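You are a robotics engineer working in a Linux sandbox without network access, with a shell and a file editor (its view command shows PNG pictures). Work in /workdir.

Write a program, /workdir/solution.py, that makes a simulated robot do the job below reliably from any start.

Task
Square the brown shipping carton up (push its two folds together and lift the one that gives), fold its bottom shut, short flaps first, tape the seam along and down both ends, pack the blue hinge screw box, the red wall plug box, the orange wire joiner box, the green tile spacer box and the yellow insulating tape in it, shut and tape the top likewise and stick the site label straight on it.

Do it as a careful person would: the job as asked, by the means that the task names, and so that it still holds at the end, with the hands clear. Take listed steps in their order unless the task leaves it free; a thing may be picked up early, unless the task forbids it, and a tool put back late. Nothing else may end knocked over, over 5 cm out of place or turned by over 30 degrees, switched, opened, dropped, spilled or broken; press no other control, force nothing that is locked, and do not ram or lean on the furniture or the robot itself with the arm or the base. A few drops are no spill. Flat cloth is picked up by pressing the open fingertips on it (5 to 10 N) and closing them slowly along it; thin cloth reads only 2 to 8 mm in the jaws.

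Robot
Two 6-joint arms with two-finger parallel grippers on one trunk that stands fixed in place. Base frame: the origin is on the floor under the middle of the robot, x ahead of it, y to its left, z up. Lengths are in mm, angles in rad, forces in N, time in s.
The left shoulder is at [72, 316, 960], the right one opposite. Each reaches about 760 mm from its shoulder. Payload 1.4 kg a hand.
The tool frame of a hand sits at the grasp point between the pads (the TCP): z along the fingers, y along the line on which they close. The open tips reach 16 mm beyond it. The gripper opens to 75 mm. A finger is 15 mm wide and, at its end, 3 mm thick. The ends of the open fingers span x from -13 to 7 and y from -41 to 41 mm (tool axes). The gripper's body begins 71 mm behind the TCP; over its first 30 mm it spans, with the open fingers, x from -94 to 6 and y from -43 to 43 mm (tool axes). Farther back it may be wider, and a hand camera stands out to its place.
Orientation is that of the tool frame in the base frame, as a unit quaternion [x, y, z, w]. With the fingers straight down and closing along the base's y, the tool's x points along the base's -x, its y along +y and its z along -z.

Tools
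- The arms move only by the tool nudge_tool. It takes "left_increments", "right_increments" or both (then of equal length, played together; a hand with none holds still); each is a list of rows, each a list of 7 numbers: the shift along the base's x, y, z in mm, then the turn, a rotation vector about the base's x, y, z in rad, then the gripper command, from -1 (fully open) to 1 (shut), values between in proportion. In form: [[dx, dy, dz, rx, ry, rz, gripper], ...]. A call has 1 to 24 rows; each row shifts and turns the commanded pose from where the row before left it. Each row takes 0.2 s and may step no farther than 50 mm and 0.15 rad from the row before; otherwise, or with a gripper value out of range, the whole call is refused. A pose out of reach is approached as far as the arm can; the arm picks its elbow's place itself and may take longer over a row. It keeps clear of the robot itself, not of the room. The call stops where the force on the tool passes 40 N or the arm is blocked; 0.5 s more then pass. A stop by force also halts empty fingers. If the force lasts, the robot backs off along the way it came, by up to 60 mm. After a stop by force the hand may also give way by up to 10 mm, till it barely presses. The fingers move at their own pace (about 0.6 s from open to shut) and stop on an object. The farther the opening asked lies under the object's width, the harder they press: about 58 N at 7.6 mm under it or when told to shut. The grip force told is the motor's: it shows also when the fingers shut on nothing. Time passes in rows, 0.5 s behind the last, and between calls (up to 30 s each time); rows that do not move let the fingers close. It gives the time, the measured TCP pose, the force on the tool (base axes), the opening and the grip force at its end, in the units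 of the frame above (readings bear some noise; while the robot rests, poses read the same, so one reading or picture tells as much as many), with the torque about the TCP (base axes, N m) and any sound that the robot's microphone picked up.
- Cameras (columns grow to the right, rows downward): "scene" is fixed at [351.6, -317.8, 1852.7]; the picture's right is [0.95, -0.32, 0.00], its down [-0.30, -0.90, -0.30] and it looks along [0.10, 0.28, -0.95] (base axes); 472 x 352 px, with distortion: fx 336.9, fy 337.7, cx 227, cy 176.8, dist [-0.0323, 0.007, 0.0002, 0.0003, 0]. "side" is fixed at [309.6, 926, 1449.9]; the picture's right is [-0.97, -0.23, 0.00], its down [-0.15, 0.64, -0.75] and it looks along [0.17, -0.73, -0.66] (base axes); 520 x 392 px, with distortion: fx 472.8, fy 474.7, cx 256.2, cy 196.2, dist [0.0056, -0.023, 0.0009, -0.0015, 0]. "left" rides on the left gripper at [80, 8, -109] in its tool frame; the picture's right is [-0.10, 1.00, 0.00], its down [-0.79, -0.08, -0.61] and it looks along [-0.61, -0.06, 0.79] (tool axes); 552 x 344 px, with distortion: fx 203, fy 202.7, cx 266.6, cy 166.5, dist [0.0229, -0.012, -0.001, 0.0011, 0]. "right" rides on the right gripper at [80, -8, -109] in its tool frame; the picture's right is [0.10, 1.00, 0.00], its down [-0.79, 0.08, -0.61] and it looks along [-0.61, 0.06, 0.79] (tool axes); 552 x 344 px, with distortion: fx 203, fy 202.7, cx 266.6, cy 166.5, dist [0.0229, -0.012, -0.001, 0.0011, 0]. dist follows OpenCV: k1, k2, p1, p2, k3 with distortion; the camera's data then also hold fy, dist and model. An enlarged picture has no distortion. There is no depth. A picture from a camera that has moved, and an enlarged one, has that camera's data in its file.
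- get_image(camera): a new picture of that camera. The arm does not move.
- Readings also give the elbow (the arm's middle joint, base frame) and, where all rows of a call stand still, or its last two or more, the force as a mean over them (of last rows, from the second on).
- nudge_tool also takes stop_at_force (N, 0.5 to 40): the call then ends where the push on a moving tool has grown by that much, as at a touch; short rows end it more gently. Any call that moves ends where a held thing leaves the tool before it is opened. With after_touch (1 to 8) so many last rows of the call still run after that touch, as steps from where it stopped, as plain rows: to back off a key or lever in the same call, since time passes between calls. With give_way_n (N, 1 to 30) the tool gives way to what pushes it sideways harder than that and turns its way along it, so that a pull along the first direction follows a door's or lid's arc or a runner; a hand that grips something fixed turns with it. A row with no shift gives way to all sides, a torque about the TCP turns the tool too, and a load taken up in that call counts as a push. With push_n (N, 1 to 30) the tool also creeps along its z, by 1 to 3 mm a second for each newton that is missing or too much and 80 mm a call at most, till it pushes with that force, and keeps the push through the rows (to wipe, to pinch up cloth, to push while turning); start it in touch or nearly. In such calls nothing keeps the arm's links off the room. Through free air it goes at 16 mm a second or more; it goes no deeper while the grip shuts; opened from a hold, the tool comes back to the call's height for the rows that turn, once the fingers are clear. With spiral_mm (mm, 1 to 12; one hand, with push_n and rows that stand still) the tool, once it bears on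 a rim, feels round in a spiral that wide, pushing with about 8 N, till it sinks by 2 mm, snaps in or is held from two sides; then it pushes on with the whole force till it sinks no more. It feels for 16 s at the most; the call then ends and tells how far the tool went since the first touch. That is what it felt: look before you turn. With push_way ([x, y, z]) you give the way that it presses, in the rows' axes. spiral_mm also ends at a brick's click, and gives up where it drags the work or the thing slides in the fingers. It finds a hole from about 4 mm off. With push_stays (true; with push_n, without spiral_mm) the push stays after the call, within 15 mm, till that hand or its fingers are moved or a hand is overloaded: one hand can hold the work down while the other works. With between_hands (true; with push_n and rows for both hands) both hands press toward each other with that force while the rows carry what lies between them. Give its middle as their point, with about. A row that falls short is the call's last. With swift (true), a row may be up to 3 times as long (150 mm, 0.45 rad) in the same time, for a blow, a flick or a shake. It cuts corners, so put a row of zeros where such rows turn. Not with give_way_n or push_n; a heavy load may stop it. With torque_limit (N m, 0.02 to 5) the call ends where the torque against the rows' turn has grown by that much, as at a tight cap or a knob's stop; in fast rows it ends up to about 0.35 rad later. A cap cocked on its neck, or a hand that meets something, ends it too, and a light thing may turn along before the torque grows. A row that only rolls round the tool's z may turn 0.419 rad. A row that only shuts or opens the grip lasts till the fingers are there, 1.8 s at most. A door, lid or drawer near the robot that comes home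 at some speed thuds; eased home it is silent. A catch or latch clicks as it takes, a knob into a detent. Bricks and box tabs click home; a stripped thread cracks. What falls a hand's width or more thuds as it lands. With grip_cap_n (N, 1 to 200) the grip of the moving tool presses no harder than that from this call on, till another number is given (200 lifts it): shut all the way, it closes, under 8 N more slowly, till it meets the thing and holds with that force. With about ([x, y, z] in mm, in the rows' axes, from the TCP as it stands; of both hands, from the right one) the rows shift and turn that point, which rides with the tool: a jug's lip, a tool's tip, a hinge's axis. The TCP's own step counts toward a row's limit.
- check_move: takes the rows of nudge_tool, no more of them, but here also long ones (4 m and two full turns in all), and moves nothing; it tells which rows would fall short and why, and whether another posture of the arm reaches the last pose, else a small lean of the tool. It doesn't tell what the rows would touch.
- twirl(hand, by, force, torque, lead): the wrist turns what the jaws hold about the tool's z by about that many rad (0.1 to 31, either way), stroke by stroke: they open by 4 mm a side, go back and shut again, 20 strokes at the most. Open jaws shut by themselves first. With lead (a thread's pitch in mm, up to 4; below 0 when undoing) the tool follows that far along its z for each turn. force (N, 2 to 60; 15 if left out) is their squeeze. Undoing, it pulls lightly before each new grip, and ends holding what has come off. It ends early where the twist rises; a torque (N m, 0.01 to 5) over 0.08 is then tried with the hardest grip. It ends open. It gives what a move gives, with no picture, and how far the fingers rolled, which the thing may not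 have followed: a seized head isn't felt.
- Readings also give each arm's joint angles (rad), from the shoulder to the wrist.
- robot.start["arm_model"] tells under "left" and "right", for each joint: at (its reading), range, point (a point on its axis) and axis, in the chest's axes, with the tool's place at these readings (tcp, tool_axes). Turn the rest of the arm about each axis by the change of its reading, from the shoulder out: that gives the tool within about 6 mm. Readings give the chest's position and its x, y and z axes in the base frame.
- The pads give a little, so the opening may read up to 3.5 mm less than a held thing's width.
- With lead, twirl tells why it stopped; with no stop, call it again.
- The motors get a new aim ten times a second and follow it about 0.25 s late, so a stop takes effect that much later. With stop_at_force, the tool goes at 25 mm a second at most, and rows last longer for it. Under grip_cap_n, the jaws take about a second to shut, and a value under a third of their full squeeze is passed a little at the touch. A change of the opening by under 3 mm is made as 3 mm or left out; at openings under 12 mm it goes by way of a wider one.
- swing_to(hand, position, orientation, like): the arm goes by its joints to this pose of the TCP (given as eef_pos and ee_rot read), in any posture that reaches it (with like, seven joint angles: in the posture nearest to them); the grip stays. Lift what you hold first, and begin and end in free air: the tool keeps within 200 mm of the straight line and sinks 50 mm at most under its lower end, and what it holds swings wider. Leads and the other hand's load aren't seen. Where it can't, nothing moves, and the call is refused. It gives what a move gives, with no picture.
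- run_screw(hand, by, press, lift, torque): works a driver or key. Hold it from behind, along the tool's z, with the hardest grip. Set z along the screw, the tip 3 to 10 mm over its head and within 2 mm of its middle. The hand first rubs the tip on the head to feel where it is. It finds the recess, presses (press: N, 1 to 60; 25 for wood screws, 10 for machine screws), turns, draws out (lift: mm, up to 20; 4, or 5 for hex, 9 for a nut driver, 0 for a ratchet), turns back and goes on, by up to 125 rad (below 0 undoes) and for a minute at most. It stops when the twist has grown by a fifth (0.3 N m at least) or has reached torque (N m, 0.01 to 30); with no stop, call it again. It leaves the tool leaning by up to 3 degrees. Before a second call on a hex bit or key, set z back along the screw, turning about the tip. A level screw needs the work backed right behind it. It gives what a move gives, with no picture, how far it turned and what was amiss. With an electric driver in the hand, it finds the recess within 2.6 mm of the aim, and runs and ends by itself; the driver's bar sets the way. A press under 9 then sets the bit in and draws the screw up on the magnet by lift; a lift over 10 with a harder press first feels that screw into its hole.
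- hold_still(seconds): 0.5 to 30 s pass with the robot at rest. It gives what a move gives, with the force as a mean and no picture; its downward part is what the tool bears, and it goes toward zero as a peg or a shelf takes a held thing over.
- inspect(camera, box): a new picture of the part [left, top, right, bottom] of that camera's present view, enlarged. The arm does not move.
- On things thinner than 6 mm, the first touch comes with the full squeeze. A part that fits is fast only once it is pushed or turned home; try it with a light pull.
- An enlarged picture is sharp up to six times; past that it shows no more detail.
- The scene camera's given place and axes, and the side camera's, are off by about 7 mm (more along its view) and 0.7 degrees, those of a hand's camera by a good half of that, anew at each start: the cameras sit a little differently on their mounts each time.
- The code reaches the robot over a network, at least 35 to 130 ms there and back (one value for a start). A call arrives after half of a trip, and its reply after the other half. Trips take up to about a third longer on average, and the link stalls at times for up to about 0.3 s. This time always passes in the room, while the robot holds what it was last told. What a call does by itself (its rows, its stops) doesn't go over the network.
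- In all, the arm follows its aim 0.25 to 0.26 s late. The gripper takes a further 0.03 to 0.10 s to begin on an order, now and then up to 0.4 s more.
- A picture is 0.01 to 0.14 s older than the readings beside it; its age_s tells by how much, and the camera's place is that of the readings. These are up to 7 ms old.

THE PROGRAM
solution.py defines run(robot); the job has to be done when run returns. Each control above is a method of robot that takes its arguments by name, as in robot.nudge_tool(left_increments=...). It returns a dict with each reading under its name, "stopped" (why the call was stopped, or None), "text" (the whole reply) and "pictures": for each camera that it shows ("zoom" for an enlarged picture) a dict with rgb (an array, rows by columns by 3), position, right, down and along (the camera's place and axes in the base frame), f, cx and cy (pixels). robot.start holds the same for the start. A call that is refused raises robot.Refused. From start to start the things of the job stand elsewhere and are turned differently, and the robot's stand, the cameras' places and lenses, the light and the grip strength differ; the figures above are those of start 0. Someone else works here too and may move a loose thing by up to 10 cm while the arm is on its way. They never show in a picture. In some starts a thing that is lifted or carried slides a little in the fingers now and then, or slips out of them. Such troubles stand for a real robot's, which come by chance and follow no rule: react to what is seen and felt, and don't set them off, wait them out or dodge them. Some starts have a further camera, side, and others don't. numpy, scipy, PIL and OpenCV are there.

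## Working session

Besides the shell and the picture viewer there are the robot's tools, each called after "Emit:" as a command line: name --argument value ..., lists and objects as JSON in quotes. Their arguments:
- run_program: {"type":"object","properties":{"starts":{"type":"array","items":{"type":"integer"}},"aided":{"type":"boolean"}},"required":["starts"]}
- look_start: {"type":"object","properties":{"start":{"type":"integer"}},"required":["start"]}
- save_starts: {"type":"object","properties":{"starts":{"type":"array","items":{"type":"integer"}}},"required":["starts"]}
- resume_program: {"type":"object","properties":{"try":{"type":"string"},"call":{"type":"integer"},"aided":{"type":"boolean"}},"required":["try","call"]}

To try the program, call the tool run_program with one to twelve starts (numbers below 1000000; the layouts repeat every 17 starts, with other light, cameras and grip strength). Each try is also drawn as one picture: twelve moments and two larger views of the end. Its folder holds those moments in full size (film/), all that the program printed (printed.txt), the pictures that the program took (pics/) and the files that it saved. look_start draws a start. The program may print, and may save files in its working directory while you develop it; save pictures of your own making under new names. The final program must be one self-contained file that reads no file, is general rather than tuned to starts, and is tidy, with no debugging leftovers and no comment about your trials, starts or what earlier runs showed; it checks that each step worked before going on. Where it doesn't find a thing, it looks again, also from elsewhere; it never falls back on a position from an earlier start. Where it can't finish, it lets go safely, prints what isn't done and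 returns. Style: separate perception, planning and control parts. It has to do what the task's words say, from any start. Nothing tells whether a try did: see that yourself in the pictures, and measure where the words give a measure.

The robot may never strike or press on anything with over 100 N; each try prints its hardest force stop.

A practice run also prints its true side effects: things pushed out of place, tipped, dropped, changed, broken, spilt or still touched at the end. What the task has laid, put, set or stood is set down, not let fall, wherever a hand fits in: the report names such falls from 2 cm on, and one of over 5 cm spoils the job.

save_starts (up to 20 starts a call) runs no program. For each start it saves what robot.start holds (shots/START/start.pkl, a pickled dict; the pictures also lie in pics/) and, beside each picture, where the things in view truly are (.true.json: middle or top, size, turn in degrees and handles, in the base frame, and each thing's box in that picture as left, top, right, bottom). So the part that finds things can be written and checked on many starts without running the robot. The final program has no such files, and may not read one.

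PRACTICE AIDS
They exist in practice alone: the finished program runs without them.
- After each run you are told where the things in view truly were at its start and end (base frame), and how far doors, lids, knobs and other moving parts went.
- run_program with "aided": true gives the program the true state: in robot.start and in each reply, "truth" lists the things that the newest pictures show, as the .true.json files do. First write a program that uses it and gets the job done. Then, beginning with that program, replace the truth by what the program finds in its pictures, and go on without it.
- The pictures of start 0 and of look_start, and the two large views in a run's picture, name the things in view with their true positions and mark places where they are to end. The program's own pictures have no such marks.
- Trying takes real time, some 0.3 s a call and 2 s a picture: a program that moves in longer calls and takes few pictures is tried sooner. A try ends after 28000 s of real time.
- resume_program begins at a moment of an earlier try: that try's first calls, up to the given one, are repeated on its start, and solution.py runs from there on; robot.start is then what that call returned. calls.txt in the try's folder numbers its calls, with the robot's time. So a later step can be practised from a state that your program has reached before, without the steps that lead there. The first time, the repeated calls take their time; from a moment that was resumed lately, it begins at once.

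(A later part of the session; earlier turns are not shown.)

Emit:
run_program --starts '[204,205,206,207,208,209,210,211,212,213,214,215]' --aided true

```text
start 204: the program ran to its end; ended at 1077 s after 915 calls; force stops 0; side effects: px tape was dropped, not set down; yellow insulating tape was let fall 25 cm into its place; picture: runs/111_start204/film.png
truly, at the start (base frame, mm): blue hinge screw box middle [398.0, 312.0, 759.0], turned 68.0 degrees; brown shipping carton inside top [475.0, 100.0, 828.0], turned -90.0 degrees; red wall plug box middle [418.0, 500.0, 760.0], turned -6.0 degrees; orange wire joiner box middle [703.0, 355.0, 758.0], turned -160.0 degrees; green tile spacer box middle [525.0, 311.0, 757.0], turned -90.0 degrees; yellow insulating tape middle [632.0, 482.0, 749.0], turned -110.0 degrees; site label middle [440.0, -415.0, 815.0], turned -90.0 degrees; brown shipping carton back bottom flap middle [426.0, -70.0, 752.0], turned to 0.0 degrees (shut 90.0, open 0.0); brown shipping carton right bottom flap middle [430.0, -105.0, 745.0], turned to -0.0 degrees (shut 90.0, open 0.0); brown shipping carton front bottom flap middle [426.0, 100.0, 742.0], turned to 0.0 degrees (shut 90.0, open 0.0); brown shipping carton left bottom flap middle [430.0, 135.0, 749.0], turned to 0.0 degrees (shut 90.0, open 0.0); brown shipping carton back wall middle [520.0, -70.0, 752.0], turned to 178.0 degrees (shut 90.0, open 0.0); brown shipping carton right wall middle [520.0, -105.0, 745.0], turned to 2.0 degrees (shut 90.0, open 0.0); brown shipping carton left wall middle [520.0, 135.0, 749.0], turned to 2.0 degrees (shut 90.0, open 0.0); brown shipping carton back top flap middle [614.0, -70.0, 752.0], turned to 0.0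 degrees (shut 90.0, open 0.0); brown shipping carton front top flap middle [614.0, 100.0, 742.0], turned to 0.0 degrees (shut 90.0, open 0.0)
truly, at the end (base frame, mm): brown shipping carton middle [529.0, -34.0, 792.0], turned -96.0 degrees; blue hinge screw box middle [489.0, -77.0, 766.0], turned -89.0 degrees; brown shipping carton inside top [443.0, -25.0, 748.0], turned -96.0 degrees; red wall plug box middle [406.0, -86.0, 767.0], turned -96.0 degrees; orange wire joiner box middle [492.0, 7.0, 784.0], turned 76.0 degrees; green tile spacer box middle [417.0, 17.0, 774.0], turned -94.0 degrees; yellow insulating tape middle [414.0, -84.0, 797.0], turned 158.0 degrees; site label middle [440.0, -415.0, 815.0], turned -90.0 degrees; label feeder middle [466.0, -415.0, 777.0], turned -90.0 degrees; brown shipping carton right top flap middle [430.0, -149.0, 882.0], turned to -0.1 degrees (shut 90.0, open 0.0)
truly, parts that move: brown shipping carton back bottom flap turns from 90 (shut) to 0 (open) degrees: 0 at the start, -12.5 to 90.3 on the way, 90.1 at the end; brown shipping carton right bottom flap turns from 90 (shut) to 0 (open) degrees: -0 at the start, -0 to 118.5 on the way, 89.8 at the end; brown shipping carton front bottom flap turns from 90 (shut) to 0 (open) degrees: 0 at the start, -0.1 to 90.3 on the way, 90.1 at the end; brown shipping carton left bottom flap turns from 90 (shut) to 0 (open) degrees: 0 at the start, 0 to 114.4 on the way, 89.8 at the end; brown shipping carton back wall turns from 90 (shut) to 0 (open) degrees: 178 at the start, 45 to 178 on the way, 91.8 at the end; brown shipping carton right wall turns from 90 (shut) to 0 (open) degrees: 2 at the start, 2 to 135 on the way, 88.2 at the end; brown shipping carton left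 wall turns from 90 (shut) to 0 (open) degrees: 2 at the start, 2 to 135 on the way, 88.2 at the end; brown shipping carton back top flap turns from 90 (shut) to 0 (open) degrees: 0 at the start, -1.3 to 1.6 on the way, 1 at the end
reached the end, cpu 101

start 205: the program ran to its end; ended at 1010 s after 874 calls; force stops 0; side effects: px joiners was dropped, not set down; px tape was dropped, not set down; orange wire joiner box was let fall 23 cm into its place; yellow insulating tape was let fall 20 cm into its place; picture: runs/111_start205/film.png
truly, at the start (base frame, mm): brown shipping carton middle [470.0, 50.0, 742.0], turned -90.0 degrees; blue hinge screw box middle [350.0, 421.0, 759.0], turned -91.0 degrees; brown shipping carton inside top [425.0, 50.0, 828.0], turned -90.0 degrees; red wall plug box middle [390.0, 245.0, 760.0], turned -2.0 degrees; orange wire joiner box middle [492.0, 441.0, 758.0], turned -33.0 degrees; green tile spacer box middle [606.0, 247.0, 757.0], turned 48.0 degrees; yellow insulating tape middle [635.0, 362.0, 749.0], turned -11.0 degrees; site label middle [390.0, -465.0, 815.0], turned -90.0 degrees; brown shipping carton back bottom flap middle [376.0, -120.0, 752.0], turned to 0.0 degrees (shut 90.0, open 0.0); brown shipping carton front bottom flap middle [376.0, 50.0, 742.0], turned to 0.0 degrees (shut 90.0, open 0.0); brown shipping carton left bottom flap middle [380.0, 85.0, 749.0], turned to 0.0 degrees (shut 90.0, open 0.0); brown shipping carton back wall middle [470.0, -120.0, 752.0], turned to 178.0 degrees (shut 90.0, open 0.0); brown shipping carton left wall middle [470.0, 85.0, 749.0], turned to 2.0 degrees (shut 90.0, open 0.0); brown shipping carton back top flap middle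 [564.0, -120.0, 752.0], turned to 0.0 degrees (shut 90.0, open 0.0); brown shipping carton front top flap middle [564.0, 50.0, 742.0], turned to 0.0 degrees (shut 90.0, open 0.0); brown shipping carton left top flap middle [560.0, 85.0, 749.0], turned to 0.0 degrees (shut 90.0, open 0.0)
truly, at the end (base frame, mm): brown shipping carton middle [529.0, -12.0, 792.0], turned -90.0 degrees; blue hinge screw box middle [492.0, -74.0, 766.0], turned 92.0 degrees; brown shipping carton inside top [442.0, -12.0, 748.0], turned -90.0 degrees; red wall plug box middle [413.0, -80.0, 767.0], turned -90.0 degrees; orange wire joiner box middle [457.0, 9.0, 764.0], turned -88.0 degrees; green tile spacer box middle [389.0, 13.0, 774.0], turned -89.0 degrees; yellow insulating tape middle [458.0, -78.0, 796.0], turned -67.0 degrees; site label middle [390.0, -465.0, 815.0], turned -90.0 degrees; label feeder middle [416.0, -465.0, 777.0], turned -90.0 degrees; red tape gun middle [496.0, -330.0, 769.0], turned 3.0 degrees; brown shipping carton right top flap middle [442.0, -137.0, 882.0], turned to -1.0 degrees (shut 90.0, open 0.0)
truly, parts that move: brown shipping carton back bottom flap turns from 90 (shut) to 0 (open) degrees: 0 at the start, -12.5 to 90.3 on the way, 89.9 at the end; brown shipping carton front bottom flap turns from 90 (shut) to 0 (open) degrees: 0 at the start, -0.1 to 90.3 on the way, 89.9 at the end; brown shipping carton left bottom flap turns from 90 (shut) to 0 (open) degrees: 0 at the start, -0.1 to 121.9 on the way, 89.7 at the end; brown shipping carton back wall turns from 90 (shut) to 0 (open) degrees: 178 at the start, 45 to 178 on the way, 91.6 at the end; brown shipping carton left wall turns from 90 (shut) to 0 (open) degrees: 2 at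 the start, 2 to 89.7 on the way, 88.4 at the end; brown shipping carton back top flap turns from 90 (shut) to 0 (open) degrees: 0 at the start, -1.6 to 1.6 on the way, 1 at the end; brown shipping carton front top flap turns from 90 (shut) to 0 (open) degrees: 0 at the start, -8.6 to 2 on the way, 1.2 at the end; brown shipping carton left top flap turns from 90 (shut) to 0 (open) degrees: 0 at the start, 0 to 1.4 on the way, 1.4 at the end
reached the end, cpu 97

start 206: the program ran to its end; ended at 1139 s after 915 calls; force stops 0; side effects: px plugs was dropped, not set down; px tape was dropped, not set down; red wall plug box was let fall 19 cm into its place; yellow insulating tape was let fall 20 cm into its place; picture: runs/111_start206/film.png
truly, at the start (base frame, mm): brown shipping carton middle [465.0, 7.0, 742.0], turned -100.0 degrees; blue hinge screw box middle [431.0, 344.0, 759.0], turned 139.0 degrees; brown shipping carton inside top [421.0, 15.0, 828.0], turned -100.0 degrees; red wall plug box middle [298.0, 207.0, 760.0], turned 111.0 degrees; orange wire joiner box middle [410.0, 226.0, 758.0], turned 11.0 degrees; green tile spacer box middle [541.0, 203.0, 757.0], turned -175.0 degrees; yellow insulating tape middle [597.0, 290.0, 749.0], turned 1.0 degrees; site label middle [363.0, -529.0, 815.0], turned -84.0 degrees; brown shipping carton back bottom flap middle [343.0, -143.0, 752.0], turned to 0.0 degrees (shut 90.0, open 0.0); brown shipping carton back wall middle [435.0, -160.0, 752.0], turned to 178.0 degrees (shut 90.0, open 0.0); brown shipping carton front bottom flap middle [373.0, 24.0, 742.0], turned to 0.0 degrees (shut 90.0, open 0.0); brown shipping carton left bottom flap middle [383.0,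 58.0, 749.0], turned to 0.0 degrees (shut 90.0, open 0.0); brown shipping carton left wall middle [471.0, 42.0, 749.0], turned to 2.0 degrees (shut 90.0, open 0.0); brown shipping carton back top flap middle [527.0, -177.0, 752.0], turned to 0.0 degrees (shut 90.0, open 0.0); brown shipping carton front top flap middle [557.0, -9.0, 742.0], turned to 0.0 degrees (shut 90.0, open 0.0); brown shipping carton left top flap middle [560.0, 26.0, 749.0], turned to 0.0 degrees (shut 90.0, open 0.0)
truly, at the end (base frame, mm): brown shipping carton middle [528.0, -2.0, 792.0], turned -91.0 degrees; blue hinge screw box middle [486.0, -71.0, 766.0], turned 86.0 degrees; brown shipping carton inside top [441.0, -1.0, 748.0], turned -91.0 degrees; red wall plug box middle [406.0, -50.0, 767.0], turned 76.0 degrees; orange wire joiner box middle [501.0, 21.0, 764.0], turned -90.0 degrees; green tile spacer box middle [416.0, 37.0, 784.0], turned 86.0 degrees; yellow insulating tape middle [453.0, -55.0, 796.0], turned -106.0 degrees; site label middle [363.0, -529.0, 815.0], turned -84.0 degrees; label feeder middle [389.0, -526.0, 777.0], turned -84.0 degrees; red tape gun middle [431.0, -362.0, 769.0], turned -6.0 degrees; brown shipping carton right top flap middle [440.0, -126.0, 882.0], turned to -0.8 degrees (shut 90.0, open 0.0)
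truly, parts that move: brown shipping carton back bottom flap turns from 90 (shut) to 0 (open) degrees: 0 at the start, -13.8 to 90.3 on the way, 90 at the end; brown shipping carton back wall turns from 90 (shut) to 0 (open) degrees: 178 at the start, 45 to 178 on the way, 91.7 at the end; brown shipping carton front bottom flap turns from 90 (shut) to 0 (open) degrees: 0 at the start, -0.1 to 90.3 on the way, 90 at the end; brown shipping carton left bottom flap turns from 90 (shut) to 0 (open) degrees: 0 at the start, 0 to 121.7 on the way, 89.8 at the end; brown shipping carton left wall turns from 90 (shut) to 0 (open) degrees: 2 at the start, 2 to 90.9 on the way, 88.3 at the end; brown shipping carton back top flap turns from 90 (shut) to 0 (open) degrees: 0 at the start, -1.3 to 1.3 on the way, 1.1 at the end; brown shipping carton front top flap turns from 90 (shut) to 0 (open) degrees: 0 at the start, -9.4 to 2.7 on the way, 0.8 at the end; brown shipping carton left top flap turns from 90 (shut) to 0 (open) degrees: 0 at the start, 0 to 0.9 on the way, 0.7 at the end
reached the end, cpu 114

start 207: the program ran to its end; ended at 1056 s after 886 calls; force stops 0; side effects: px screws was dropped, not set down; px plugs was dropped, not set down; blue hinge screw box was let fall 21 cm into its place; red wall plug box was let fall 15 cm into its place; yellow insulating tape was let fall 4 cm into its place; picture: runs/111_start207/film.png
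truly, at the start (base frame, mm): brown shipping carton middle [405.0, -25.0, 742.0], turned -73.0 degrees; blue hinge screw box middle [632.0, 261.0, 759.0], turned 175.0 degrees; brown shipping carton inside top [362.0, -38.0, 828.0], turned -73.0 degrees; red wall plug box middle [317.0, 290.0, 760.0], turned 79.0 degrees; orange wire joiner box middle [415.0, 285.0, 758.0], turned -32.0 degrees; green tile spacer box middle [428.0, 180.0, 757.0], turned 72.0 degrees; yellow insulating tape middle [676.0, 352.0, 749.0], turned 29.0 degrees; site label middle [512.0, -556.0, 815.0], turned -129.0 degrees; brown shipping carton left bottom flap middle [309.0, -18.0, 749.0], turned to 0.0 degrees (shut 90.0, open 0.0); brown shipping carton front bottom flap middle [315.0, -53.0, 742.0], turned to 0.0 degrees (shut 90.0, open 0.0); brown shipping carton left wall middle [395.0, 9.0, 749.0], turned to 2.0 degrees (shut 90.0, open 0.0); brown shipping carton back bottom flap middle [366.0, -215.0, 752.0], turned to 0.0 degrees (shut 90.0, open 0.0); brown shipping carton back wall middle [455.0, -187.0, 752.0], turned to 178.0 degrees (shut 90.0, open 0.0); brown shipping carton left top flap middle [481.0, 35.0, 749.0], turned to 0.0 degrees (shut 90.0, open 0.0); brown shipping carton front top flap middle [495.0, 3.0, 742.0], turned to 0.0 degrees (shut 90.0, open 0.0); brown shipping carton back top flap middle [545.0, -159.0, 752.0], turned to 0.0 degrees (shut 90.0, open 0.0)
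truly, at the end (base frame, mm): brown shipping carton middle [533.0, 11.0, 792.0], turned -89.0 degrees; blue hinge screw box middle [481.0, -1.0, 766.0], turned 83.0 degrees; brown shipping carton inside top [447.0, 9.0, 748.0], turned -89.0 degrees; red wall plug box middle [383.0, -60.0, 775.0], turned 91.0 degrees; orange wire joiner box middle [492.0, 37.0, 803.0], turned -91.0 degrees; green tile spacer box middle [421.0, 45.0, 764.0], turned -89.0 degrees; yellow insulating tape middle [439.0, -83.0, 757.0], turned 11.0 degrees; site label middle [512.0, -556.0, 815.0], turned -129.0 degrees; label feeder middle [532.0, -572.0, 777.0], turned -129.0 degrees; red tape gun middle [534.0, -394.0, 769.0], turned 9.0 degrees
truly, parts that move: brown shipping carton left bottom flap turns from 90 (shut) to 0 (open) degrees: 0 at the start, 0 to 122.1 on the way, 89.7 at the end; brown shipping carton front bottom flap turns from 90 (shut) to 0 (open) degrees: 0 at the start, -1.5 to 90.3 on the way, 90 at the end; brown shipping carton left wall turns from 90 (shut) to 0 (open) degrees: 2 at the start, 2 to 135 on the way, 88.4 at the end; brown shipping carton back bottom flap turns from 90 (shut) to 0 (open) degrees: 0 at the start, -14 to 90.3 on the way, 90 at the end; brown shipping carton back wall turns from 90 (shut) to 0 (open) degrees: 178 at the start, 45 to 178 on the way, 91.6 at the end; brown shipping carton left top flap turns from 90 (shut) to 0 (open) degrees: 0 at the start, 0 to 0 on the way, -0 at the end; brown shipping carton front top flap turns from 90 (shut) to 0 (open) degrees: 0 at the start, -9.6 to 2.8 on the way, 1.1 at the end; brown shipping carton back top flap turns from 90 (shut) to 0 (open) degrees: 0 at the start, -1.2 to 0.7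 on the way, 0.3 at the end
reached the end, cpu 98

start 208: the program ran to its end; ended at 1032 s after 839 calls; force stops 0; side effects: px screws was dropped, not set down; px plugs was dropped, not set down; px spacers was dropped, not set down; px tape was dropped, not set down; blue hinge screw box was let fall 21 cm into its place; red wall plug box was let fall 21 cm into its place; picture: runs/111_start208/film.png
truly, at the start (base frame, mm): brown shipping carton middle [499.0, 107.0, 742.0], turned -83.0 degrees; blue hinge screw box middle [369.0, 295.0, 759.0], turned 110.0 degrees; brown shipping carton inside top [455.0, 101.0, 828.0], turned -83.0 degrees; red wall plug box middle [479.0, 466.0, 760.0], turned 114.0 degrees; orange wire joiner box middle [537.0, 361.0, 758.0], turned -15.0 degrees; green tile spacer box middle [357.0, 452.0, 757.0], turned -69.0 degrees; yellow insulating tape middle [637.0, 421.0, 749.0], turned -110.0 degrees; site label middle [427.0, -442.0, 815.0], turned -72.0 degrees; brown shipping carton back bottom flap middle [428.0, -74.0, 752.0], turned to 0.0 degrees (shut 90.0, open 0.0); brown shipping carton front bottom flap middle [406.0, 95.0, 742.0], turned to 0.0 degrees (shut 90.0, open 0.0); brown shipping carton right bottom flap middle [436.0, -108.0, 745.0], turned to -0.0 degrees (shut 90.0, open 0.0); brown shipping carton left bottom flap middle [406.0, 130.0, 749.0], turned to 0.0 degrees (shut 90.0, open 0.0); brown shipping carton back wall middle [521.0, -62.0, 752.0], turned to 178.0 degrees (shut 90.0, open 0.0); brown shipping carton left wall middle [495.0, 142.0, 749.0], turned to 2.0 degrees (shut 90.0, open 0.0); brown shipping carton back top flap middle [614.0, -50.0, 752.0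], turned to 0.0 degrees (shut 90.0, open 0.0); brown shipping carton front top flap middle [592.0, 119.0, 742.0], turned to 0.0 degrees (shut 90.0, open 0.0)
truly, at the end (base frame, mm): brown shipping carton middle [533.0, 29.0, 792.0], turned -82.0 degrees; blue hinge screw box middle [502.0, -6.0, 773.0], turned 90.0 degrees; brown shipping carton inside top [448.0, 16.0, 748.0], turned -82.0 degrees; red wall plug box middle [438.0, -53.0, 767.0], turned 103.0 degrees; orange wire joiner box middle [495.0, 81.0, 785.0], turned -65.0 degrees; green tile spacer box middle [422.0, 44.0, 764.0], turned -89.0 degrees; yellow insulating tape middle [457.0, -47.0, 804.0], turned 171.0 degrees; site label middle [427.0, -442.0, 815.0], turned -72.0 degrees; label feeder middle [451.0, -435.0, 777.0], turned -72.0 degrees
truly, parts that move: brown shipping carton back bottom flap turns from 90 (shut) to 0 (open) degrees: 0 at the start, -12.6 to 90.3 on the way, 89.9 at the end; brown shipping carton front bottom flap turns from 90 (shut) to 0 (open) degrees: 0 at the start, -1.7 to 90.3 on the way, 89.9 at the end; brown shipping carton right bottom flap turns from 90 (shut) to 0 (open) degrees: -0 at the start, -0 to 119.4 on the way, 89.7 at the end; brown shipping carton left bottom flap turns from 90 (shut) to 0 (open) degrees: 0 at the start, 0 to 121.8 on the way, 89.7 at the end; brown shipping carton back wall turns from 90 (shut) to 0 (open) degrees: 178 at the start, 45 to 178 on the way, 92.3 at the end; brown shipping carton left wall turns from 90 (shut) to 0 (open) degrees: 2 at the start, 2 to 89.8 on the way, 87.7 at the end; brown shipping carton back top flap turns from 90 (shut) to 0 (open) degrees: 0 at the start, -1.1 to 1.3 on the way, 0.8 at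 the end; brown shipping carton front top flap turns from 90 (shut) to 0 (open) degrees: 0 at the start, -9.5 to 2.2 on the way, 0.8 at the end
reached the end, cpu 154

start 209: the program ran to its end; ended at 1700 s after 1540 calls; force stops 0; side effects: px tape was dropped, not set down; px plugs was dropped, not set down; px joiners was dropped, not set down; red wall plug box was let fall 11 cm into its place; orange wire joiner box was let fall 17 cm into its place; yellow insulating tape was let fall 24 cm into its place; picture: runs/111_start209/film.png
truly, at the start (base frame, mm): brown shipping carton middle [370.0, 0.0, 742.0], turned -90.0 degrees; blue hinge screw box middle [293.0, 357.0, 759.0], turned 36.0 degrees; brown shipping carton inside top [325.0, 0.0, 828.0], turned -90.0 degrees; red wall plug box middle [255.0, 186.0, 760.0], turned 117.0 degrees; orange wire joiner box middle [459.0, 380.0, 758.0], turned -22.0 degrees; green tile spacer box middle [366.0, 179.0, 757.0], turned -135.0 degrees; yellow insulating tape middle [540.0, 229.0, 749.0], turned -3.0 degrees; site label middle [290.0, -515.0, 815.0], turned -90.0 degrees; brown shipping carton back bottom flap middle [276.0, -170.0, 752.0], turned to 0.0 degrees (shut 90.0, open 0.0); brown shipping carton front bottom flap middle [276.0, 0.0, 742.0], turned to 0.0 degrees (shut 90.0, open 0.0); brown shipping carton left bottom flap middle [280.0, 35.0, 749.0], turned to 0.0 degrees (shut 90.0, open 0.0); brown shipping carton back wall middle [370.0, -170.0, 752.0], turned to 178.0 degrees (shut 90.0, open 0.0); brown shipping carton left wall middle [370.0, 35.0, 749.0], turned to 2.0 degrees (shut 90.0, open 0.0); brown shipping carton left top flap middle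 [460.0, 35.0, 749.0], turned to 0.0 degrees (shut 90.0, open 0.0); brown shipping carton back top flap middle [464.0, -170.0, 752.0], turned to 0.0 degrees (shut 90.0, open 0.0); brown shipping carton front top flap middle [464.0, 0.0, 742.0], turned to 0.0 degrees (shut 90.0, open 0.0)
truly, at the end (base frame, mm): brown shipping carton middle [479.0, -105.0, 792.0], turned -96.0 degrees; blue hinge screw box middle [434.0, -170.0, 773.0], turned -95.0 degrees; brown shipping carton inside top [392.0, -96.0, 748.0], turned -96.0 degrees; red wall plug box middle [364.0, -154.0, 767.0], turned 87.0 degrees; orange wire joiner box middle [432.0, -37.0, 765.0], turned -95.0 degrees; green tile spacer box middle [369.0, -57.0, 764.0], turned 84.0 degrees; yellow insulating tape middle [381.0, -152.0, 797.0], turned 7.0 degrees; site label middle [290.0, -515.0, 815.0], turned -90.0 degrees; label feeder middle [316.0, -515.0, 777.0], turned -90.0 degrees; brown shipping carton right top flap middle [380.0, -221.0, 882.0], turned to -1.4 degrees (shut 90.0, open 0.0); red tape gun middle [390.0, -372.0, 769.0], turned 3.0 degrees; brown shipping carton right wall middle [380.0, -220.0, 792.0], turned to 88.4 degrees (shut 90.0, open 0.0)
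truly, parts that move: brown shipping carton back bottom flap turns from 90 (shut) to 0 (open) degrees: 0 at the start, -13.5 to 90.3 on the way, 90 at the end; brown shipping carton front bottom flap turns from 90 (shut) to 0 (open) degrees: 0 at the start, -0.1 to 90.3 on the way, 90 at the end; brown shipping carton left bottom flap turns from 90 (shut) to 0 (open) degrees: 0 at the start, 0 to 113.6 on the way, 89.7 at the end; brown shipping carton back wall turns from 90 (shut) to 0 (open) degrees: 178 at the start, 45 to 178 on the way, 91.6 at the end; brown shipping carton left wall turns from 90 (shut) to 0 (open) degrees: 2 at the start, 2 to 89.7 on the way, 88.4 at the end; brown shipping carton left top flap turns from 90 (shut) to 0 (open) degrees: 0 at the start, 0 to 0.6 on the way, 0.6 at the end; brown shipping carton back top flap turns from 90 (shut) to 0 (open) degrees: 0 at the start, -1.1 to 1.4 on the way, 1 at the end; brown shipping carton front top flap turns from 90 (shut) to 0 (open) degrees: 0 at the start, -9.6 to 2.6 on the way, 1.2 at the end
reached the end, cpu 217

start 210: the program ran to its end; ended at 1069 s after 932 calls; force stops 0; side effects: px plugs was dropped, not set down; px tape was dropped, not set down; blue hinge screw box was let fall 2 cm into its place; red wall plug box was let fall 25 cm into its place; yellow insulating tape was let fall 21 cm into its place; picture: runs/111_start210/film.png
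truly, at the start (base frame, mm): brown shipping carton middle [381.0, 43.0, 742.0], turned -83.0 degrees; blue hinge screw box middle [375.0, 400.0, 759.0], turned -103.0 degrees; brown shipping carton inside top [337.0, 38.0, 828.0], turned -83.0 degrees; red wall plug box middle [339.0, 281.0, 760.0], turned -111.0 degrees; orange wire joiner box middle [573.0, 176.0, 758.0], turned 96.0 degrees; green tile spacer box middle [454.0, 231.0, 757.0], turned 12.0 degrees; yellow insulating tape middle [524.0, 382.0, 749.0], turned 116.0 degrees; site label middle [334.0, -505.0, 815.0], turned -113.0 degrees; label feeder middle [358.0, -515.0, 777.0], turned -113.0 degrees; red tape gun middle [454.0, -339.0, 769.0], turned -1.0 degrees; brown shipping carton left bottom flap middle [288.0, 67.0, 749.0], turned to 0.0 degrees (shut 90.0, open 0.0); brown shipping carton left wall middle [377.0, 78.0, 749.0], turned to 2.0 degrees (shut 90.0, open 0.0); brown shipping carton right bottom flap middle [316.0, -171.0, 745.0], turned to -0.0 degrees (shut 90.0, open 0.0); brown shipping carton front bottom flap middle [288.0, 32.0, 742.0], turned to 0.0 degrees (shut 90.0, open 0.0); brown shipping carton back bottom flap middle [308.0, -137.0, 752.0], turned to 0.0 degrees (shut 90.0, open 0.0); brown shipping carton right wall middle [406.0, -161.0, 745.0], turned to 2.0 degrees (shut 90.0, open 0.0)
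truly, at the end (base frame, mm): brown shipping carton middle [520.0, -16.0, 792.0], turned -91.0 degrees; blue hinge screw box middle [479.0, -66.0, 766.0], turned 89.0 degrees; brown shipping carton inside top [433.0, -15.0, 748.0], turned -91.0 degrees; red wall plug box middle [442.0, 45.0, 767.0], turned -20.0 degrees; orange wire joiner box middle [481.0, 22.0, 805.0], turned -82.0 degrees; green tile spacer box middle [413.0, -3.0, 785.0], turned -109.0 degrees; yellow insulating tape middle [394.0, -94.0, 757.0], turned 63.0 degrees; site label middle [334.0, -505.0, 815.0], turned -113.0 degrees; label feeder middle [358.0, -515.0, 777.0], turned -113.0 degrees; red tape gun middle [452.0, -340.0, 769.0], turned 0.0 degrees; brown shipping carton right top flap middle [432.0, -141.0, 882.0], turned to -1.5 degrees (shut 90.0, open 0.0)
truly, parts that move: brown shipping carton left bottom flap turns from 90 (shut) to 0 (open) degrees: 0 at the start, 0 to 121.2 on the way, 89.7 at the end; brown shipping carton left wall turns from 90 (shut) to 0 (open) degrees: 2 at the start, 2 to 90 on the way, 87.8 at the end; brown shipping carton right bottom flap turns from 90 (shut) to 0 (open) degrees: -0 at the start, -0 to 121.2 on the way, 89.7 at the end; brown shipping carton front bottom flap turns from 90 (shut) to 0 (open) degrees: 0 at the start, -0.3 to 90.3 on the way, 90 at the end; brown shipping carton back bottom flap turns from 90 (shut) to 0 (open) degrees: 0 at the start, -12.9 to 90.3 on the way, 90 at the end; brown shipping carton right wall turns from 90 (shut) to 0 (open) degrees: 2 at the start, 2 to 135 on the way, 87.8 at the end; brown shipping carton left top flap turns from 90 (shut) to 0 (open) degrees: 0 at the start, -0.2 to 0 on the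 way, -0.2 at the end; brown shipping carton back wall turns from 90 (shut) to 0 (open) degrees: 178 at the start, 45 to 178 on the way, 92.2 at the end
reached the end, cpu 106

start 211: the program ran to its end; ended at 1069 s after 855 calls; force stops 0; side effects: px plugs was dropped, not set down; px tape was dropped, not set down; red wall plug box was let fall 20 cm into its place; yellow insulating tape was let fall 13 cm into its place; picture: runs/111_start211/film.png
truly, at the start (base frame, mm): brown shipping carton middle [463.0, 18.0, 742.0], turned -107.0 degrees; blue hinge screw box middle [353.0, 404.0, 759.0], turned 166.0 degrees; brown shipping carton inside top [421.0, 31.0, 828.0], turned -107.0 degrees; red wall plug box middle [424.0, 232.0, 760.0], turned -176.0 degrees; orange wire joiner box middle [457.0, 330.0, 758.0], turned 107.0 degrees; green tile spacer box middle [617.0, 207.0, 757.0], turned -137.0 degrees; yellow insulating tape middle [557.0, 375.0, 749.0], turned -154.0 degrees; site label middle [349.0, -523.0, 815.0], turned -104.0 degrees; brown shipping carton back bottom flap middle [324.0, -117.0, 752.0], turned to 0.0 degrees (shut 90.0, open 0.0); brown shipping carton back wall middle [413.0, -144.0, 752.0], turned to 178.0 degrees (shut 90.0, open 0.0); brown shipping carton front bottom flap middle [373.0, 46.0, 742.0], turned to 0.0 degrees (shut 90.0, open 0.0); brown shipping carton left bottom flap middle [387.0, 78.0, 749.0], turned to 0.0 degrees (shut 90.0, open 0.0); brown shipping carton left wall middle [473.0, 52.0, 749.0], turned to 2.0 degrees (shut 90.0, open 0.0); brown shipping carton back top flap middle [503.0, -172.0, 752.0], turned to 0.0 degrees (shut 90.0, open 0.0); brown shipping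 carton front top flap middle [553.0, -9.0, 742.0], turned to 0.0 degrees (shut 90.0, open 0.0); brown shipping carton left top flap middle [559.0, 25.0, 749.0], turned to 0.0 degrees (shut 90.0, open 0.0)
truly, at the end (base frame, mm): brown shipping carton middle [521.0, -8.0, 792.0], turned -89.0 degrees; blue hinge screw box middle [478.0, -82.0, 773.0], turned 85.0 degrees; brown shipping carton inside top [434.0, -9.0, 748.0], turned -89.0 degrees; red wall plug box middle [414.0, -85.0, 767.0], turned 90.0 degrees; orange wire joiner box middle [488.0, 15.0, 764.0], turned 79.0 degrees; green tile spacer box middle [404.0, 19.0, 764.0], turned 95.0 degrees; yellow insulating tape middle [430.0, -77.0, 797.0], turned 130.0 degrees; site label middle [349.0, -523.0, 815.0], turned -104.0 degrees; label feeder middle [374.0, -529.0, 777.0], turned -104.0 degrees; red tape gun middle [494.0, -369.0, 769.0], turned -5.0 degrees; brown shipping carton right top flap middle [436.0, -134.0, 882.0], turned to 0.0 degrees (shut 90.0, open 0.0)
truly, parts that move: brown shipping carton back bottom flap turns from 90 (shut) to 0 (open) degrees: 0 at the start, -13 to 90.3 on the way, 90 at the end; brown shipping carton back wall turns from 90 (shut) to 0 (open) degrees: 178 at the start, 45 to 178 on the way, 92.1 at the end; brown shipping carton front bottom flap turns from 90 (shut) to 0 (open) degrees: 0 at the start, -0.1 to 90.3 on the way, 90 at the end; brown shipping carton left bottom flap turns from 90 (shut) to 0 (open) degrees: 0 at the start, -0.5 to 122.2 on the way, 89.8 at the end; brown shipping carton left wall turns from 90 (shut) to 0 (open) degrees: 2 at the start, 2 to 90.1 on the way, 87.9 at the end; brown shipping carton back top flap turns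 from 90 (shut) to 0 (open) degrees: 0 at the start, -1.4 to 1.7 on the way, 0.9 at the end; brown shipping carton front top flap turns from 90 (shut) to 0 (open) degrees: 0 at the start, -9.4 to 2.6 on the way, -0.1 at the end; brown shipping carton left top flap turns from 90 (shut) to 0 (open) degrees: 0 at the start, 0 to 1.2 on the way, 1.2 at the end
reached the end, cpu 107

start 212: the program ran to its end; ended at 1057 s after 876 calls; force stops 0; side effects: px screws was dropped, not set down; px tape was dropped, not set down; px spacers was dropped, not set down; blue hinge screw box was let fall 21 cm into its place; green tile spacer box was let fall 10 cm into its place; yellow insulating tape was let fall 23 cm into its place; picture: runs/111_start212/film.png
truly, at the start (base frame, mm): brown shipping carton middle [470.0, 0.0, 742.0], turned -90.0 degrees; blue hinge screw box middle [334.0, 324.0, 759.0], turned 128.0 degrees; brown shipping carton inside top [425.0, 0.0, 828.0], turned -90.0 degrees; red wall plug box middle [338.0, 191.0, 760.0], turned 36.0 degrees; orange wire joiner box middle [647.0, 234.0, 758.0], turned 154.0 degrees; green tile spacer box middle [455.0, 246.0, 757.0], turned -9.0 degrees; yellow insulating tape middle [480.0, 332.0, 749.0], turned 23.0 degrees; site label middle [390.0, -515.0, 815.0], turned -90.0 degrees; label feeder middle [416.0, -515.0, 777.0], turned -90.0 degrees; red tape gun middle [494.0, -391.0, 769.0], turned 2.0 degrees; brown shipping carton right bottom flap middle [380.0, -205.0, 745.0], turned to -0.0 degrees (shut 90.0, open 0.0); brown shipping carton back bottom flap middle [376.0, -170.0, 752.0], turned to 0.0 degrees (shut 90.0, open 0.0); brown shipping carton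 back wall middle [470.0, -170.0, 752.0], turned to 178.0 degrees (shut 90.0, open 0.0)
truly, at the end (base frame, mm): brown shipping carton middle [530.0, -9.0, 792.0], turned -91.0 degrees; blue hinge screw box middle [424.0, -20.0, 772.0], turned 92.0 degrees; brown shipping carton inside top [443.0, -7.0, 748.0], turned -91.0 degrees; red wall plug box middle [394.0, -78.0, 811.0], turned -82.0 degrees; orange wire joiner box middle [496.0, 19.0, 764.0], turned 87.0 degrees; green tile spacer box middle [433.0, 62.0, 790.0], turned -89.0 degrees; yellow insulating tape middle [452.0, 0.0, 802.0], turned -58.0 degrees; site label middle [390.0, -515.0, 815.0], turned -90.0 degrees; label feeder middle [416.0, -515.0, 777.0], turned -90.0 degrees; red tape gun middle [492.0, -380.0, 769.0], turned 3.0 degrees; brown shipping carton right top flap middle [440.0, -133.0, 882.0], turned to -1.3 degrees (shut 90.0, open 0.0)
truly, parts that move: brown shipping carton right bottom flap turns from 90 (shut) to 0 (open) degrees: -0 at the start, -0 to 120.4 on the way, 89.7 at the end; brown shipping carton back bottom flap turns from 90 (shut) to 0 (open) degrees: 0 at the start, -12.8 to 90.3 on the way, 90 at the end; brown shipping carton back wall turns from 90 (shut) to 0 (open) degrees: 178 at the start, 45 to 178 on the way, 92.3 at the end; brown shipping carton left bottom flap turns from 90 (shut) to 0 (open) degrees: 0 at the start, 0 to 122.3 on the way, 89.7 at the end; brown shipping carton left wall turns from 90 (shut) to 0 (open) degrees: 2 at the start, 2 to 89.3 on the way, 87.7 at the end; brown shipping carton left top flap turns from 90 (shut) to 0 (open) degrees: 0 at the start, 0 to 1 on the way, 0.2 at the end; brown shipping carton front bottom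 flap turns from 90 (shut) to 0 (open) degrees: 0 at the start, -0.1 to 90.3 on the way, 90 at the end; brown shipping carton front top flap turns from 90 (shut) to 0 (open) degrees: 0 at the start, -9 to 2.6 on the way, -1.4 at the end
reached the end, cpu 100

start 213: the program ran to its end; ended at 1026 s after 871 calls; force stops 0; side effects: px spacers was dropped, not set down; px plugs was dropped, not set down; px tape was dropped, not set down; red wall plug box was let fall 25 cm into its place; green tile spacer box was let fall 17 cm into its place; yellow insulating tape was let fall 20 cm into its place; picture: runs/111_start213/film.png
truly, at the start (base frame, mm): brown shipping carton middle [437.0, 26.0, 742.0], turned -83.0 degrees; blue hinge screw box middle [430.0, 354.0, 759.0], turned 91.0 degrees; brown shipping carton inside top [393.0, 20.0, 828.0], turned -83.0 degrees; red wall plug box middle [337.0, 292.0, 760.0], turned -115.0 degrees; orange wire joiner box middle [633.0, 298.0, 758.0], turned 80.0 degrees; green tile spacer box middle [538.0, 265.0, 757.0], turned 119.0 degrees; yellow insulating tape middle [641.0, 445.0, 749.0], turned 59.0 degrees; site label middle [450.0, -507.0, 815.0], turned -78.0 degrees; brown shipping carton back bottom flap middle [366.0, -155.0, 752.0], turned to 0.0 degrees (shut 90.0, open 0.0); brown shipping carton front bottom flap middle [344.0, 14.0, 742.0], turned to 0.0 degrees (shut 90.0, open 0.0); brown shipping carton left bottom flap middle [344.0, 49.0, 749.0], turned to 0.0 degrees (shut 90.0, open 0.0); brown shipping carton right bottom flap middle [374.0, -189.0, 745.0], turned to -0.0 degrees (shut 90.0, open 0.0); brown shipping carton back wall middle [459.0, -143.0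, 752.0], turned to 178.0 degrees (shut 90.0, open 0.0); brown shipping carton left wall middle [433.0, 61.0, 749.0], turned to 2.0 degrees (shut 90.0, open 0.0); brown shipping carton right wall middle [464.0, -178.0, 745.0], turned to 2.0 degrees (shut 90.0, open 0.0); brown shipping carton back top flap middle [552.0, -131.0, 752.0], turned to 0.0 degrees (shut 90.0, open 0.0)
truly, at the end (base frame, mm): brown shipping carton middle [521.0, -3.0, 792.0], turned -90.0 degrees; blue hinge screw box middle [480.0, -72.0, 766.0], turned 88.0 degrees; brown shipping carton inside top [434.0, -3.0, 748.0], turned -90.0 degrees; red wall plug box middle [404.0, -24.0, 766.0], turned 102.0 degrees; orange wire joiner box middle [485.0, 21.0, 764.0], turned 86.0 degrees; green tile spacer box middle [406.0, 52.0, 786.0], turned 99.0 degrees; yellow insulating tape middle [450.0, -70.0, 796.0], turned -55.0 degrees; site label middle [450.0, -507.0, 815.0], turned -78.0 degrees; label feeder middle [476.0, -502.0, 777.0], turned -78.0 degrees; brown shipping carton left top flap middle [435.0, 116.0, 882.0], turned to -0.0 degrees (shut 90.0, open 0.0)
truly, parts that move: brown shipping carton back bottom flap turns from 90 (shut) to 0 (open) degrees: 0 at the start, -13.4 to 90.3 on the way, 90 at the end; brown shipping carton front bottom flap turns from 90 (shut) to 0 (open) degrees: 0 at the start, -0.1 to 90.3 on the way, 90 at the end; brown shipping carton left bottom flap turns from 90 (shut) to 0 (open) degrees: 0 at the start, 0 to 118.8 on the way, 89.7 at the end; brown shipping carton right bottom flap turns from 90 (shut) to 0 (open) degrees: -0 at the start, -0 to 119.5 on the way, 89.7 at the end; brown shipping carton back wall turns from 90 (shut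) to 0 (open) degrees: 178 at the start, 45 to 178 on the way, 92.3 at the end; brown shipping carton left wall turns from 90 (shut) to 0 (open) degrees: 2 at the start, 2 to 89.6 on the way, 87.7 at the end; brown shipping carton right wall turns from 90 (shut) to 0 (open) degrees: 2 at the start, 2 to 135 on the way, 87.7 at the end; brown shipping carton back top flap turns from 90 (shut) to 0 (open) degrees: 0 at the start, -1.9 to 1.9 on the way, 1 at the end
reached the end, cpu 99

start 214: the program ran to its end; ended at 1059 s after 888 calls; force stops 0; side effects: px screws was dropped, not set down; blue hinge screw box was let fall 9 cm into its place; picture: runs/111_start214/film.png
truly, at the start (base frame, mm): brown shipping carton middle [435.0, -18.0, 742.0], turned -99.0 degrees; blue hinge screw box middle [531.0, 406.0, 759.0], turned 177.0 degrees; brown shipping carton inside top [391.0, -11.0, 828.0], turned -99.0 degrees; red wall plug box middle [316.0, 202.0, 760.0], turned -4.0 degrees; orange wire joiner box middle [426.0, 370.0, 758.0], turned 85.0 degrees; green tile spacer box middle [559.0, 228.0, 757.0], turned 108.0 degrees; yellow insulating tape middle [271.0, 311.0, 749.0], turned -108.0 degrees; site label middle [373.0, -533.0, 815.0], turned -115.0 degrees; brown shipping carton back bottom flap middle [316.0, -171.0, 752.0], turned to 0.0 degrees (shut 90.0, open 0.0); brown shipping carton front bottom flap middle [343.0, -4.0, 742.0], turned to 0.0 degrees (shut 90.0, open 0.0); brown shipping carton right bottom flap middle [314.0, -207.0, 745.0], turned to -0.0 degrees (shut 90.0, open 0.0); brown shipping carton left bottom flap middle [352.0, 30.0, 749.0], turned to 0.0 degrees (shut 90.0, open 0.0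); brown shipping carton back wall middle [409.0, -186.0, 752.0], turned to 178.0 degrees (shut 90.0, open 0.0); brown shipping carton right wall middle [403.0, -221.0, 745.0], turned to 2.0 degrees (shut 90.0, open 0.0); brown shipping carton left wall middle [441.0, 16.0, 749.0], turned to 2.0 degrees (shut 90.0, open 0.0); brown shipping carton back top flap middle [501.0, -201.0, 752.0], turned to 0.0 degrees (shut 90.0, open 0.0)
truly, at the end (base frame, mm): brown shipping carton middle [519.0, -7.0, 792.0], turned -89.0 degrees; blue hinge screw box middle [470.0, -54.0, 766.0], turned 83.0 degrees; brown shipping carton inside top [432.0, -9.0, 748.0], turned -89.0 degrees; red wall plug box middle [403.0, -80.0, 767.0], turned -88.0 degrees; orange wire joiner box middle [489.0, 14.0, 785.0], turned -89.0 degrees; green tile spacer box middle [399.0, 21.0, 764.0], turned -89.0 degrees; yellow insulating tape middle [441.0, -66.0, 796.0], turned -110.0 degrees; site label middle [373.0, -533.0, 815.0], turned -115.0 degrees; label feeder middle [397.0, -545.0, 777.0], turned -115.0 degrees; red tape gun middle [397.0, -399.0, 769.0], turned 0.0 degrees; brown shipping carton right top flap middle [435.0, -133.0, 882.0], turned to -0.0 degrees (shut 90.0, open 0.0)
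truly, parts that move: brown shipping carton back bottom flap turns from 90 (shut) to 0 (open) degrees: 0 at the start, -13.4 to 90.3 on the way, 90 at the end; brown shipping carton front bottom flap turns from 90 (shut) to 0 (open) degrees: 0 at the start, -0.1 to 90.3 on the way, 90 at the end; brown shipping carton right bottom flap turns from 90 (shut) to 0 (open) degrees: -0 at the start, -0 to 121.8 on the way, 89.8 at the end; brown shipping carton left bottom flap turns from 90 (shut) to 0 (open) degrees: 0 at the start, -0.2 to 121.1 on the way, 89.8 at the end; brown shipping carton back wall turns from 90 (shut) to 0 (open) degrees: 178 at the start, 45 to 178 on the way, 91.5 at the end; brown shipping carton right wall turns from 90 (shut) to 0 (open) degrees: 2 at the start, 2 to 135 on the way, 88.5 at the end; brown shipping carton left wall turns from 90 (shut) to 0 (open) degrees: 2 at the start, 2 to 89.2 on the way, 88.5 at the end; brown shipping carton back top flap turns from 90 (shut) to 0 (open) degrees: 0 at the start, -1.3 to 1.7 on the way, 1 at the end
reached the end, cpu 97

start 215: the program ran to its end; ended at 974 s after 809 calls; force stops 0; side effects: px tape was dropped, not set down; px spacers was dropped, not set down; green tile spacer box was let fall 13 cm into its place; yellow insulating tape was let fall 25 cm into its place; picture: runs/111_start215/film.png
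truly, at the start (base frame, mm): brown shipping carton middle [420.0, 0.0, 742.0], turned -90.0 degrees; blue hinge screw box middle [291.0, 390.0, 759.0], turned -43.0 degrees; brown shipping carton inside top [375.0, 0.0, 828.0], turned -90.0 degrees; red wall plug box middle [340.0, 195.0, 760.0], turned -2.0 degrees; orange wire joiner box middle [301.0, 267.0, 758.0], turned -178.0 degrees; green tile spacer box middle [478.0, 179.0, 757.0], turned -174.0 degrees; yellow insulating tape middle [590.0, 227.0, 749.0], turned 121.0 degrees; site label middle [340.0, -515.0, 815.0], turned -90.0 degrees; brown shipping carton back bottom flap middle [326.0, -170.0, 752.0], turned to 0.0 degrees (shut 90.0, open 0.0); brown shipping carton front bottom flap middle [326.0, 0.0, 742.0], turned to 0.0 degrees (shut 90.0, open 0.0); brown shipping carton left bottom flap middle [330.0, 35.0, 749.0], turned to 0.0 degrees (shut 90.0, open 0.0); brown shipping carton right bottom flap middle [330.0, -205.0, 745.0], turned to -0.0 degrees (shut 90.0, open 0.0); brown shipping carton back wall middle [420.0, -170.0, 752.0], turned to 178.0 degrees (shut 90.0, open 0.0); brown shipping carton left wall middle [420.0, 35.0, 749.0], turned to 2.0 degrees (shut 90.0, open 0.0); brown shipping carton right wall middle [420.0, -205.0, 745.0], turned to 2.0 degrees (shut 90.0, open 0.0); brown shipping carton back top flap middle [514.0, -170.0, 752.0], turned to 0.0 degrees (shut 90.0, open 0.0)
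truly, at the end (base frame, mm): brown shipping carton middle [526.0, -13.0, 792.0], turned -92.0 degrees; blue hinge screw box middle [484.0, -70.0, 773.0], turned 86.0 degrees; brown shipping carton inside top [439.0, -10.0, 748.0], turned -92.0 degrees; red wall plug box middle [409.0, -80.0, 767.0], turned -92.0 degrees; orange wire joiner box middle [492.0, 14.0, 764.0], turned 85.0 degrees; green tile spacer box middle [420.0, 16.0, 764.0], turned 90.0 degrees; yellow insulating tape middle [491.0, 3.0, 791.0], turned 87.0 degrees; site label middle [340.0, -515.0, 815.0], turned -90.0 degrees; label feeder middle [366.0, -515.0, 777.0], turned -90.0 degrees; red tape gun middle [444.0, -378.0, 769.0], turned 3.0 degrees; brown shipping carton right top flap middle [436.0, -135.0, 882.0], turned to 0.0 degrees (shut 90.0, open 0.0)
truly, parts that move: brown shipping carton back bottom flap turns from 90 (shut) to 0 (open) degrees: 0 at the start, -13.3 to 90.3 on the way, 89.9 at the end; brown shipping carton front bottom flap turns from 90 (shut) to 0 (open) degrees: 0 at the start, -0.1 to 90.3 on the way, 90 at the end; brown shipping carton left bottom flap turns from 90 (shut) to 0 (open) degrees: 0 at the start, 0 to 120 on the way, 89.7 at the end; brown shipping carton right bottom flap turns from 90 (shut) to 0 (open) degrees: -0 at the start, -0 to 120.4 on the way, 89.7 at the end; brown shipping carton back wall turns from 90 (shut) to 0 (open) degrees: 178 at the start, 45 to 178 on the way, 91.8 at the end; brown shipping carton left wall turns from 90 (shut) to 0 (open) degrees: 2 at the start, 2 to 89.4 on the way, 88.2 at the end; brown shipping carton right wall turns from 90 (shut) to 0 (open) degrees: 2 at the start, 2 to 135 on the way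, 88.2 at the end; brown shipping carton back top flap turns from 90 (shut) to 0 (open) degrees: 0 at the start, -1.7 to 1.2 on the way, 1.1 at the end
reached the end, cpu 101
```

```bash
cd /workdir; for f in runs/0[6-9]*/log.txt runs/10[0-7]*/log.txt runs/111*/log.txt; do awk -v f=${f:5:13} '/^== /{s=$2; inj=0} /^#.*left hand.: the held thing left/ && s>=14 && s<=18 {l=$0; getline n; if (n !~ /INJECTED/) print f, s, substr(l,1,95)}' $f; done | sed 's/ e(.*) F([^)]*)//' | head -50
```

```text
078_start26/l 14 #434 pick_up:10 L(431 386 811) w37.2 stopped in row 5 (left hand): the held
078_start26/l 14 #494 set_down:6 L(496 396 817) w5.3 stopped in row 1 (left hand): the
078_start29/l 18 #680 pick_up:10 L(352 381 801) w45.2 stopped in row 5 (left hand): the h
078_start33/l 17 #552 set_down:6 L(517 147 981) w22.1 stopped in row 9 (left hand): the
084_start34/l 16 #592 pick_up:10 L(678 351 810) w33.6 stopped in row 6 (left hand): the held 
084_start35/l 17 #531 pick_up:10 L(456 302 809) w26.9 stopped in row 5 (left hand): the he
084_start39/l 14 #421 pick_up:10 L(286 339 798) w43.6 stopped in row 4 (left hand): the hel
085_start54/l 18 #811 set_down:6 L(566 51 953) w24.1 heard: thud stopped in row 11 (le
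085_start55/l 16 #503 set_down:6 L(517 88 1007) w16.0 heard: thud stopped in row 13 (left
085_start55/l 18 #641 pick_up:10 L(636 422 804) w42.9 stopped in row 6 (left hand): the held 
085_start57/l 16 #553 set_down:6 L(563 186 951) w37.0 heard: thud stopped in row 22 (le
085_start57/l 17 #660 set_down:6 L(502 231 873) w39.2 stopped in row 4 (left hand): the
085_start59/l 16 #479 set_down:6 L(542 342 838) w18.0 stopped in row 5 (left hand): the 
089_start63/l 17 #618 set_down:6 L(499 280 816) w15.3 stopped in row 1 (left hand): th
089_start63/l 17 #654 set_down:6 L(515 147 1006) w27.9 heard: thud stopped in row 12 (l
090_start68/l 16 #477 set_down:6 L(584 330 846) w17.7 stopped in row 6 (left hand): the 
090_start70/l 17 #553 set_down:7 L(417 298 830) w42.8 stopped in row 1 (left hand): the he
090_start73/l 14 #436 pick_up:10 L(277 331 810) w24.6 stopped in row 5 (left hand): the he
095_start78/l 17 #625 pick_up:10 L(553 255 817) w24.6 stopped in row 6 (left hand): the he
095_start79/l 15 #459 pick_up:10 L(307 192 816) w26.0 stopped in row 5 (left hand): the held
104_start123/ 16 #488 set_down:10 L(455 299 779) w22.2 stopped in row 10 (left hand): the 
111_start204/ 16 #590 pick_up:10 L(679 351 807) w16.3 stopped in row 6 (left hand): the held
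111_start205/ 14 #413 set_down:8 L(402 351 856) w19.8 stopped in row 5 (left hand): th
111_start206/ 14 #476 set_down:8 L(516 280 976) w23.9 heard: thud stopped in row 8 (left 
111_start207/ 18 #830 set_down:8 L(655 205 927) w25.4 stopped in row 6 (left hand): the
111_start209/ 14 #439 pick_up:10 L(279 330 800) w44.5 stopped in row 5 (left hand): the he
111_start209/ 14 #520 pick_up:10 L(279 332 795) w38.8 stopped in row 4 (left hand): the he
111_start210/ 16 #731 set_down:9 L(397 398 860) w15.7 stopped in row 1 (left hand): the 
111_start213/ 15 #520 pick_up:10 L(322 263 819) w23.2 stopped in row 5 (left hand): the held t
```

```bash
cd /workdir && for f in runs/111*/log.txt; do echo "${f:9:8} $(grep -c '^== 1[4-8]' $f) attempts; $(awk '/^== /{s=$2} /step failed/ && s>=14 && !/injected/{sub(/.*step failed: /,""); print s": "substr($0,1,50)}' $f | sort | uniq -c | tr '\n' ';')"; done
```

```text
start204 12 attempts;       1 16: the move was stopped: stopped in row 6 (left hand);      1 16: the orange wire joiner box does not go down into i;
start205 11 attempts;       1 14: the move was stopped: stopped in row 5 (left hand);      1 17: the green tile spacer box does not go down into it;
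start206 11 attempts;       1 14: the move was stopped: stopped in row 8 (left hand);      1 17: the green tile spacer box does not go down into it;
start207 10 attempts;       1 16: the orange wire joiner box does not go down into i;      1 17: the green tile spacer box does not go down into it;      1 18: the move was stopped: stopped in row 6 (left hand);
start208 7 attempts;       1 16: the orange wire joiner box does not go down into i;
start209 21 attempts;       1 14: a move is out of reach;      1 14: the blue hinge screw box is not between the finger;      1 14: the move was stopped: stopped in row 4 (left hand);      1 14: the move was stopped: stopped in row 5 (left hand);      1 16: a move is out of reach;      7 16: the orange wire joiner box is not to be found;      1 18: the yellow insulating tape is not to be found;
start210 10 attempts;       1 16: the move was stopped: stopped in row 1 (left hand);      1 16: the orange wire joiner box does not go down into i;
start211 9 attempts; 
start212 10 attempts;       1 15: a move is out of reach;      1 15: the red wall plug box does not go down into its pl;      1 16: the orange wire joiner box does not go down into i;
start213 10 attempts;       1 15: the move was stopped: stopped in row 5 (left hand);      1 16: the orange wire joiner box is not between the fing;
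start214 11 attempts;       1 16: the orange wire joiner box does not go down into i;
start215 9 attempts;       1 14: the blue hinge screw box is not to be made out fro;
```

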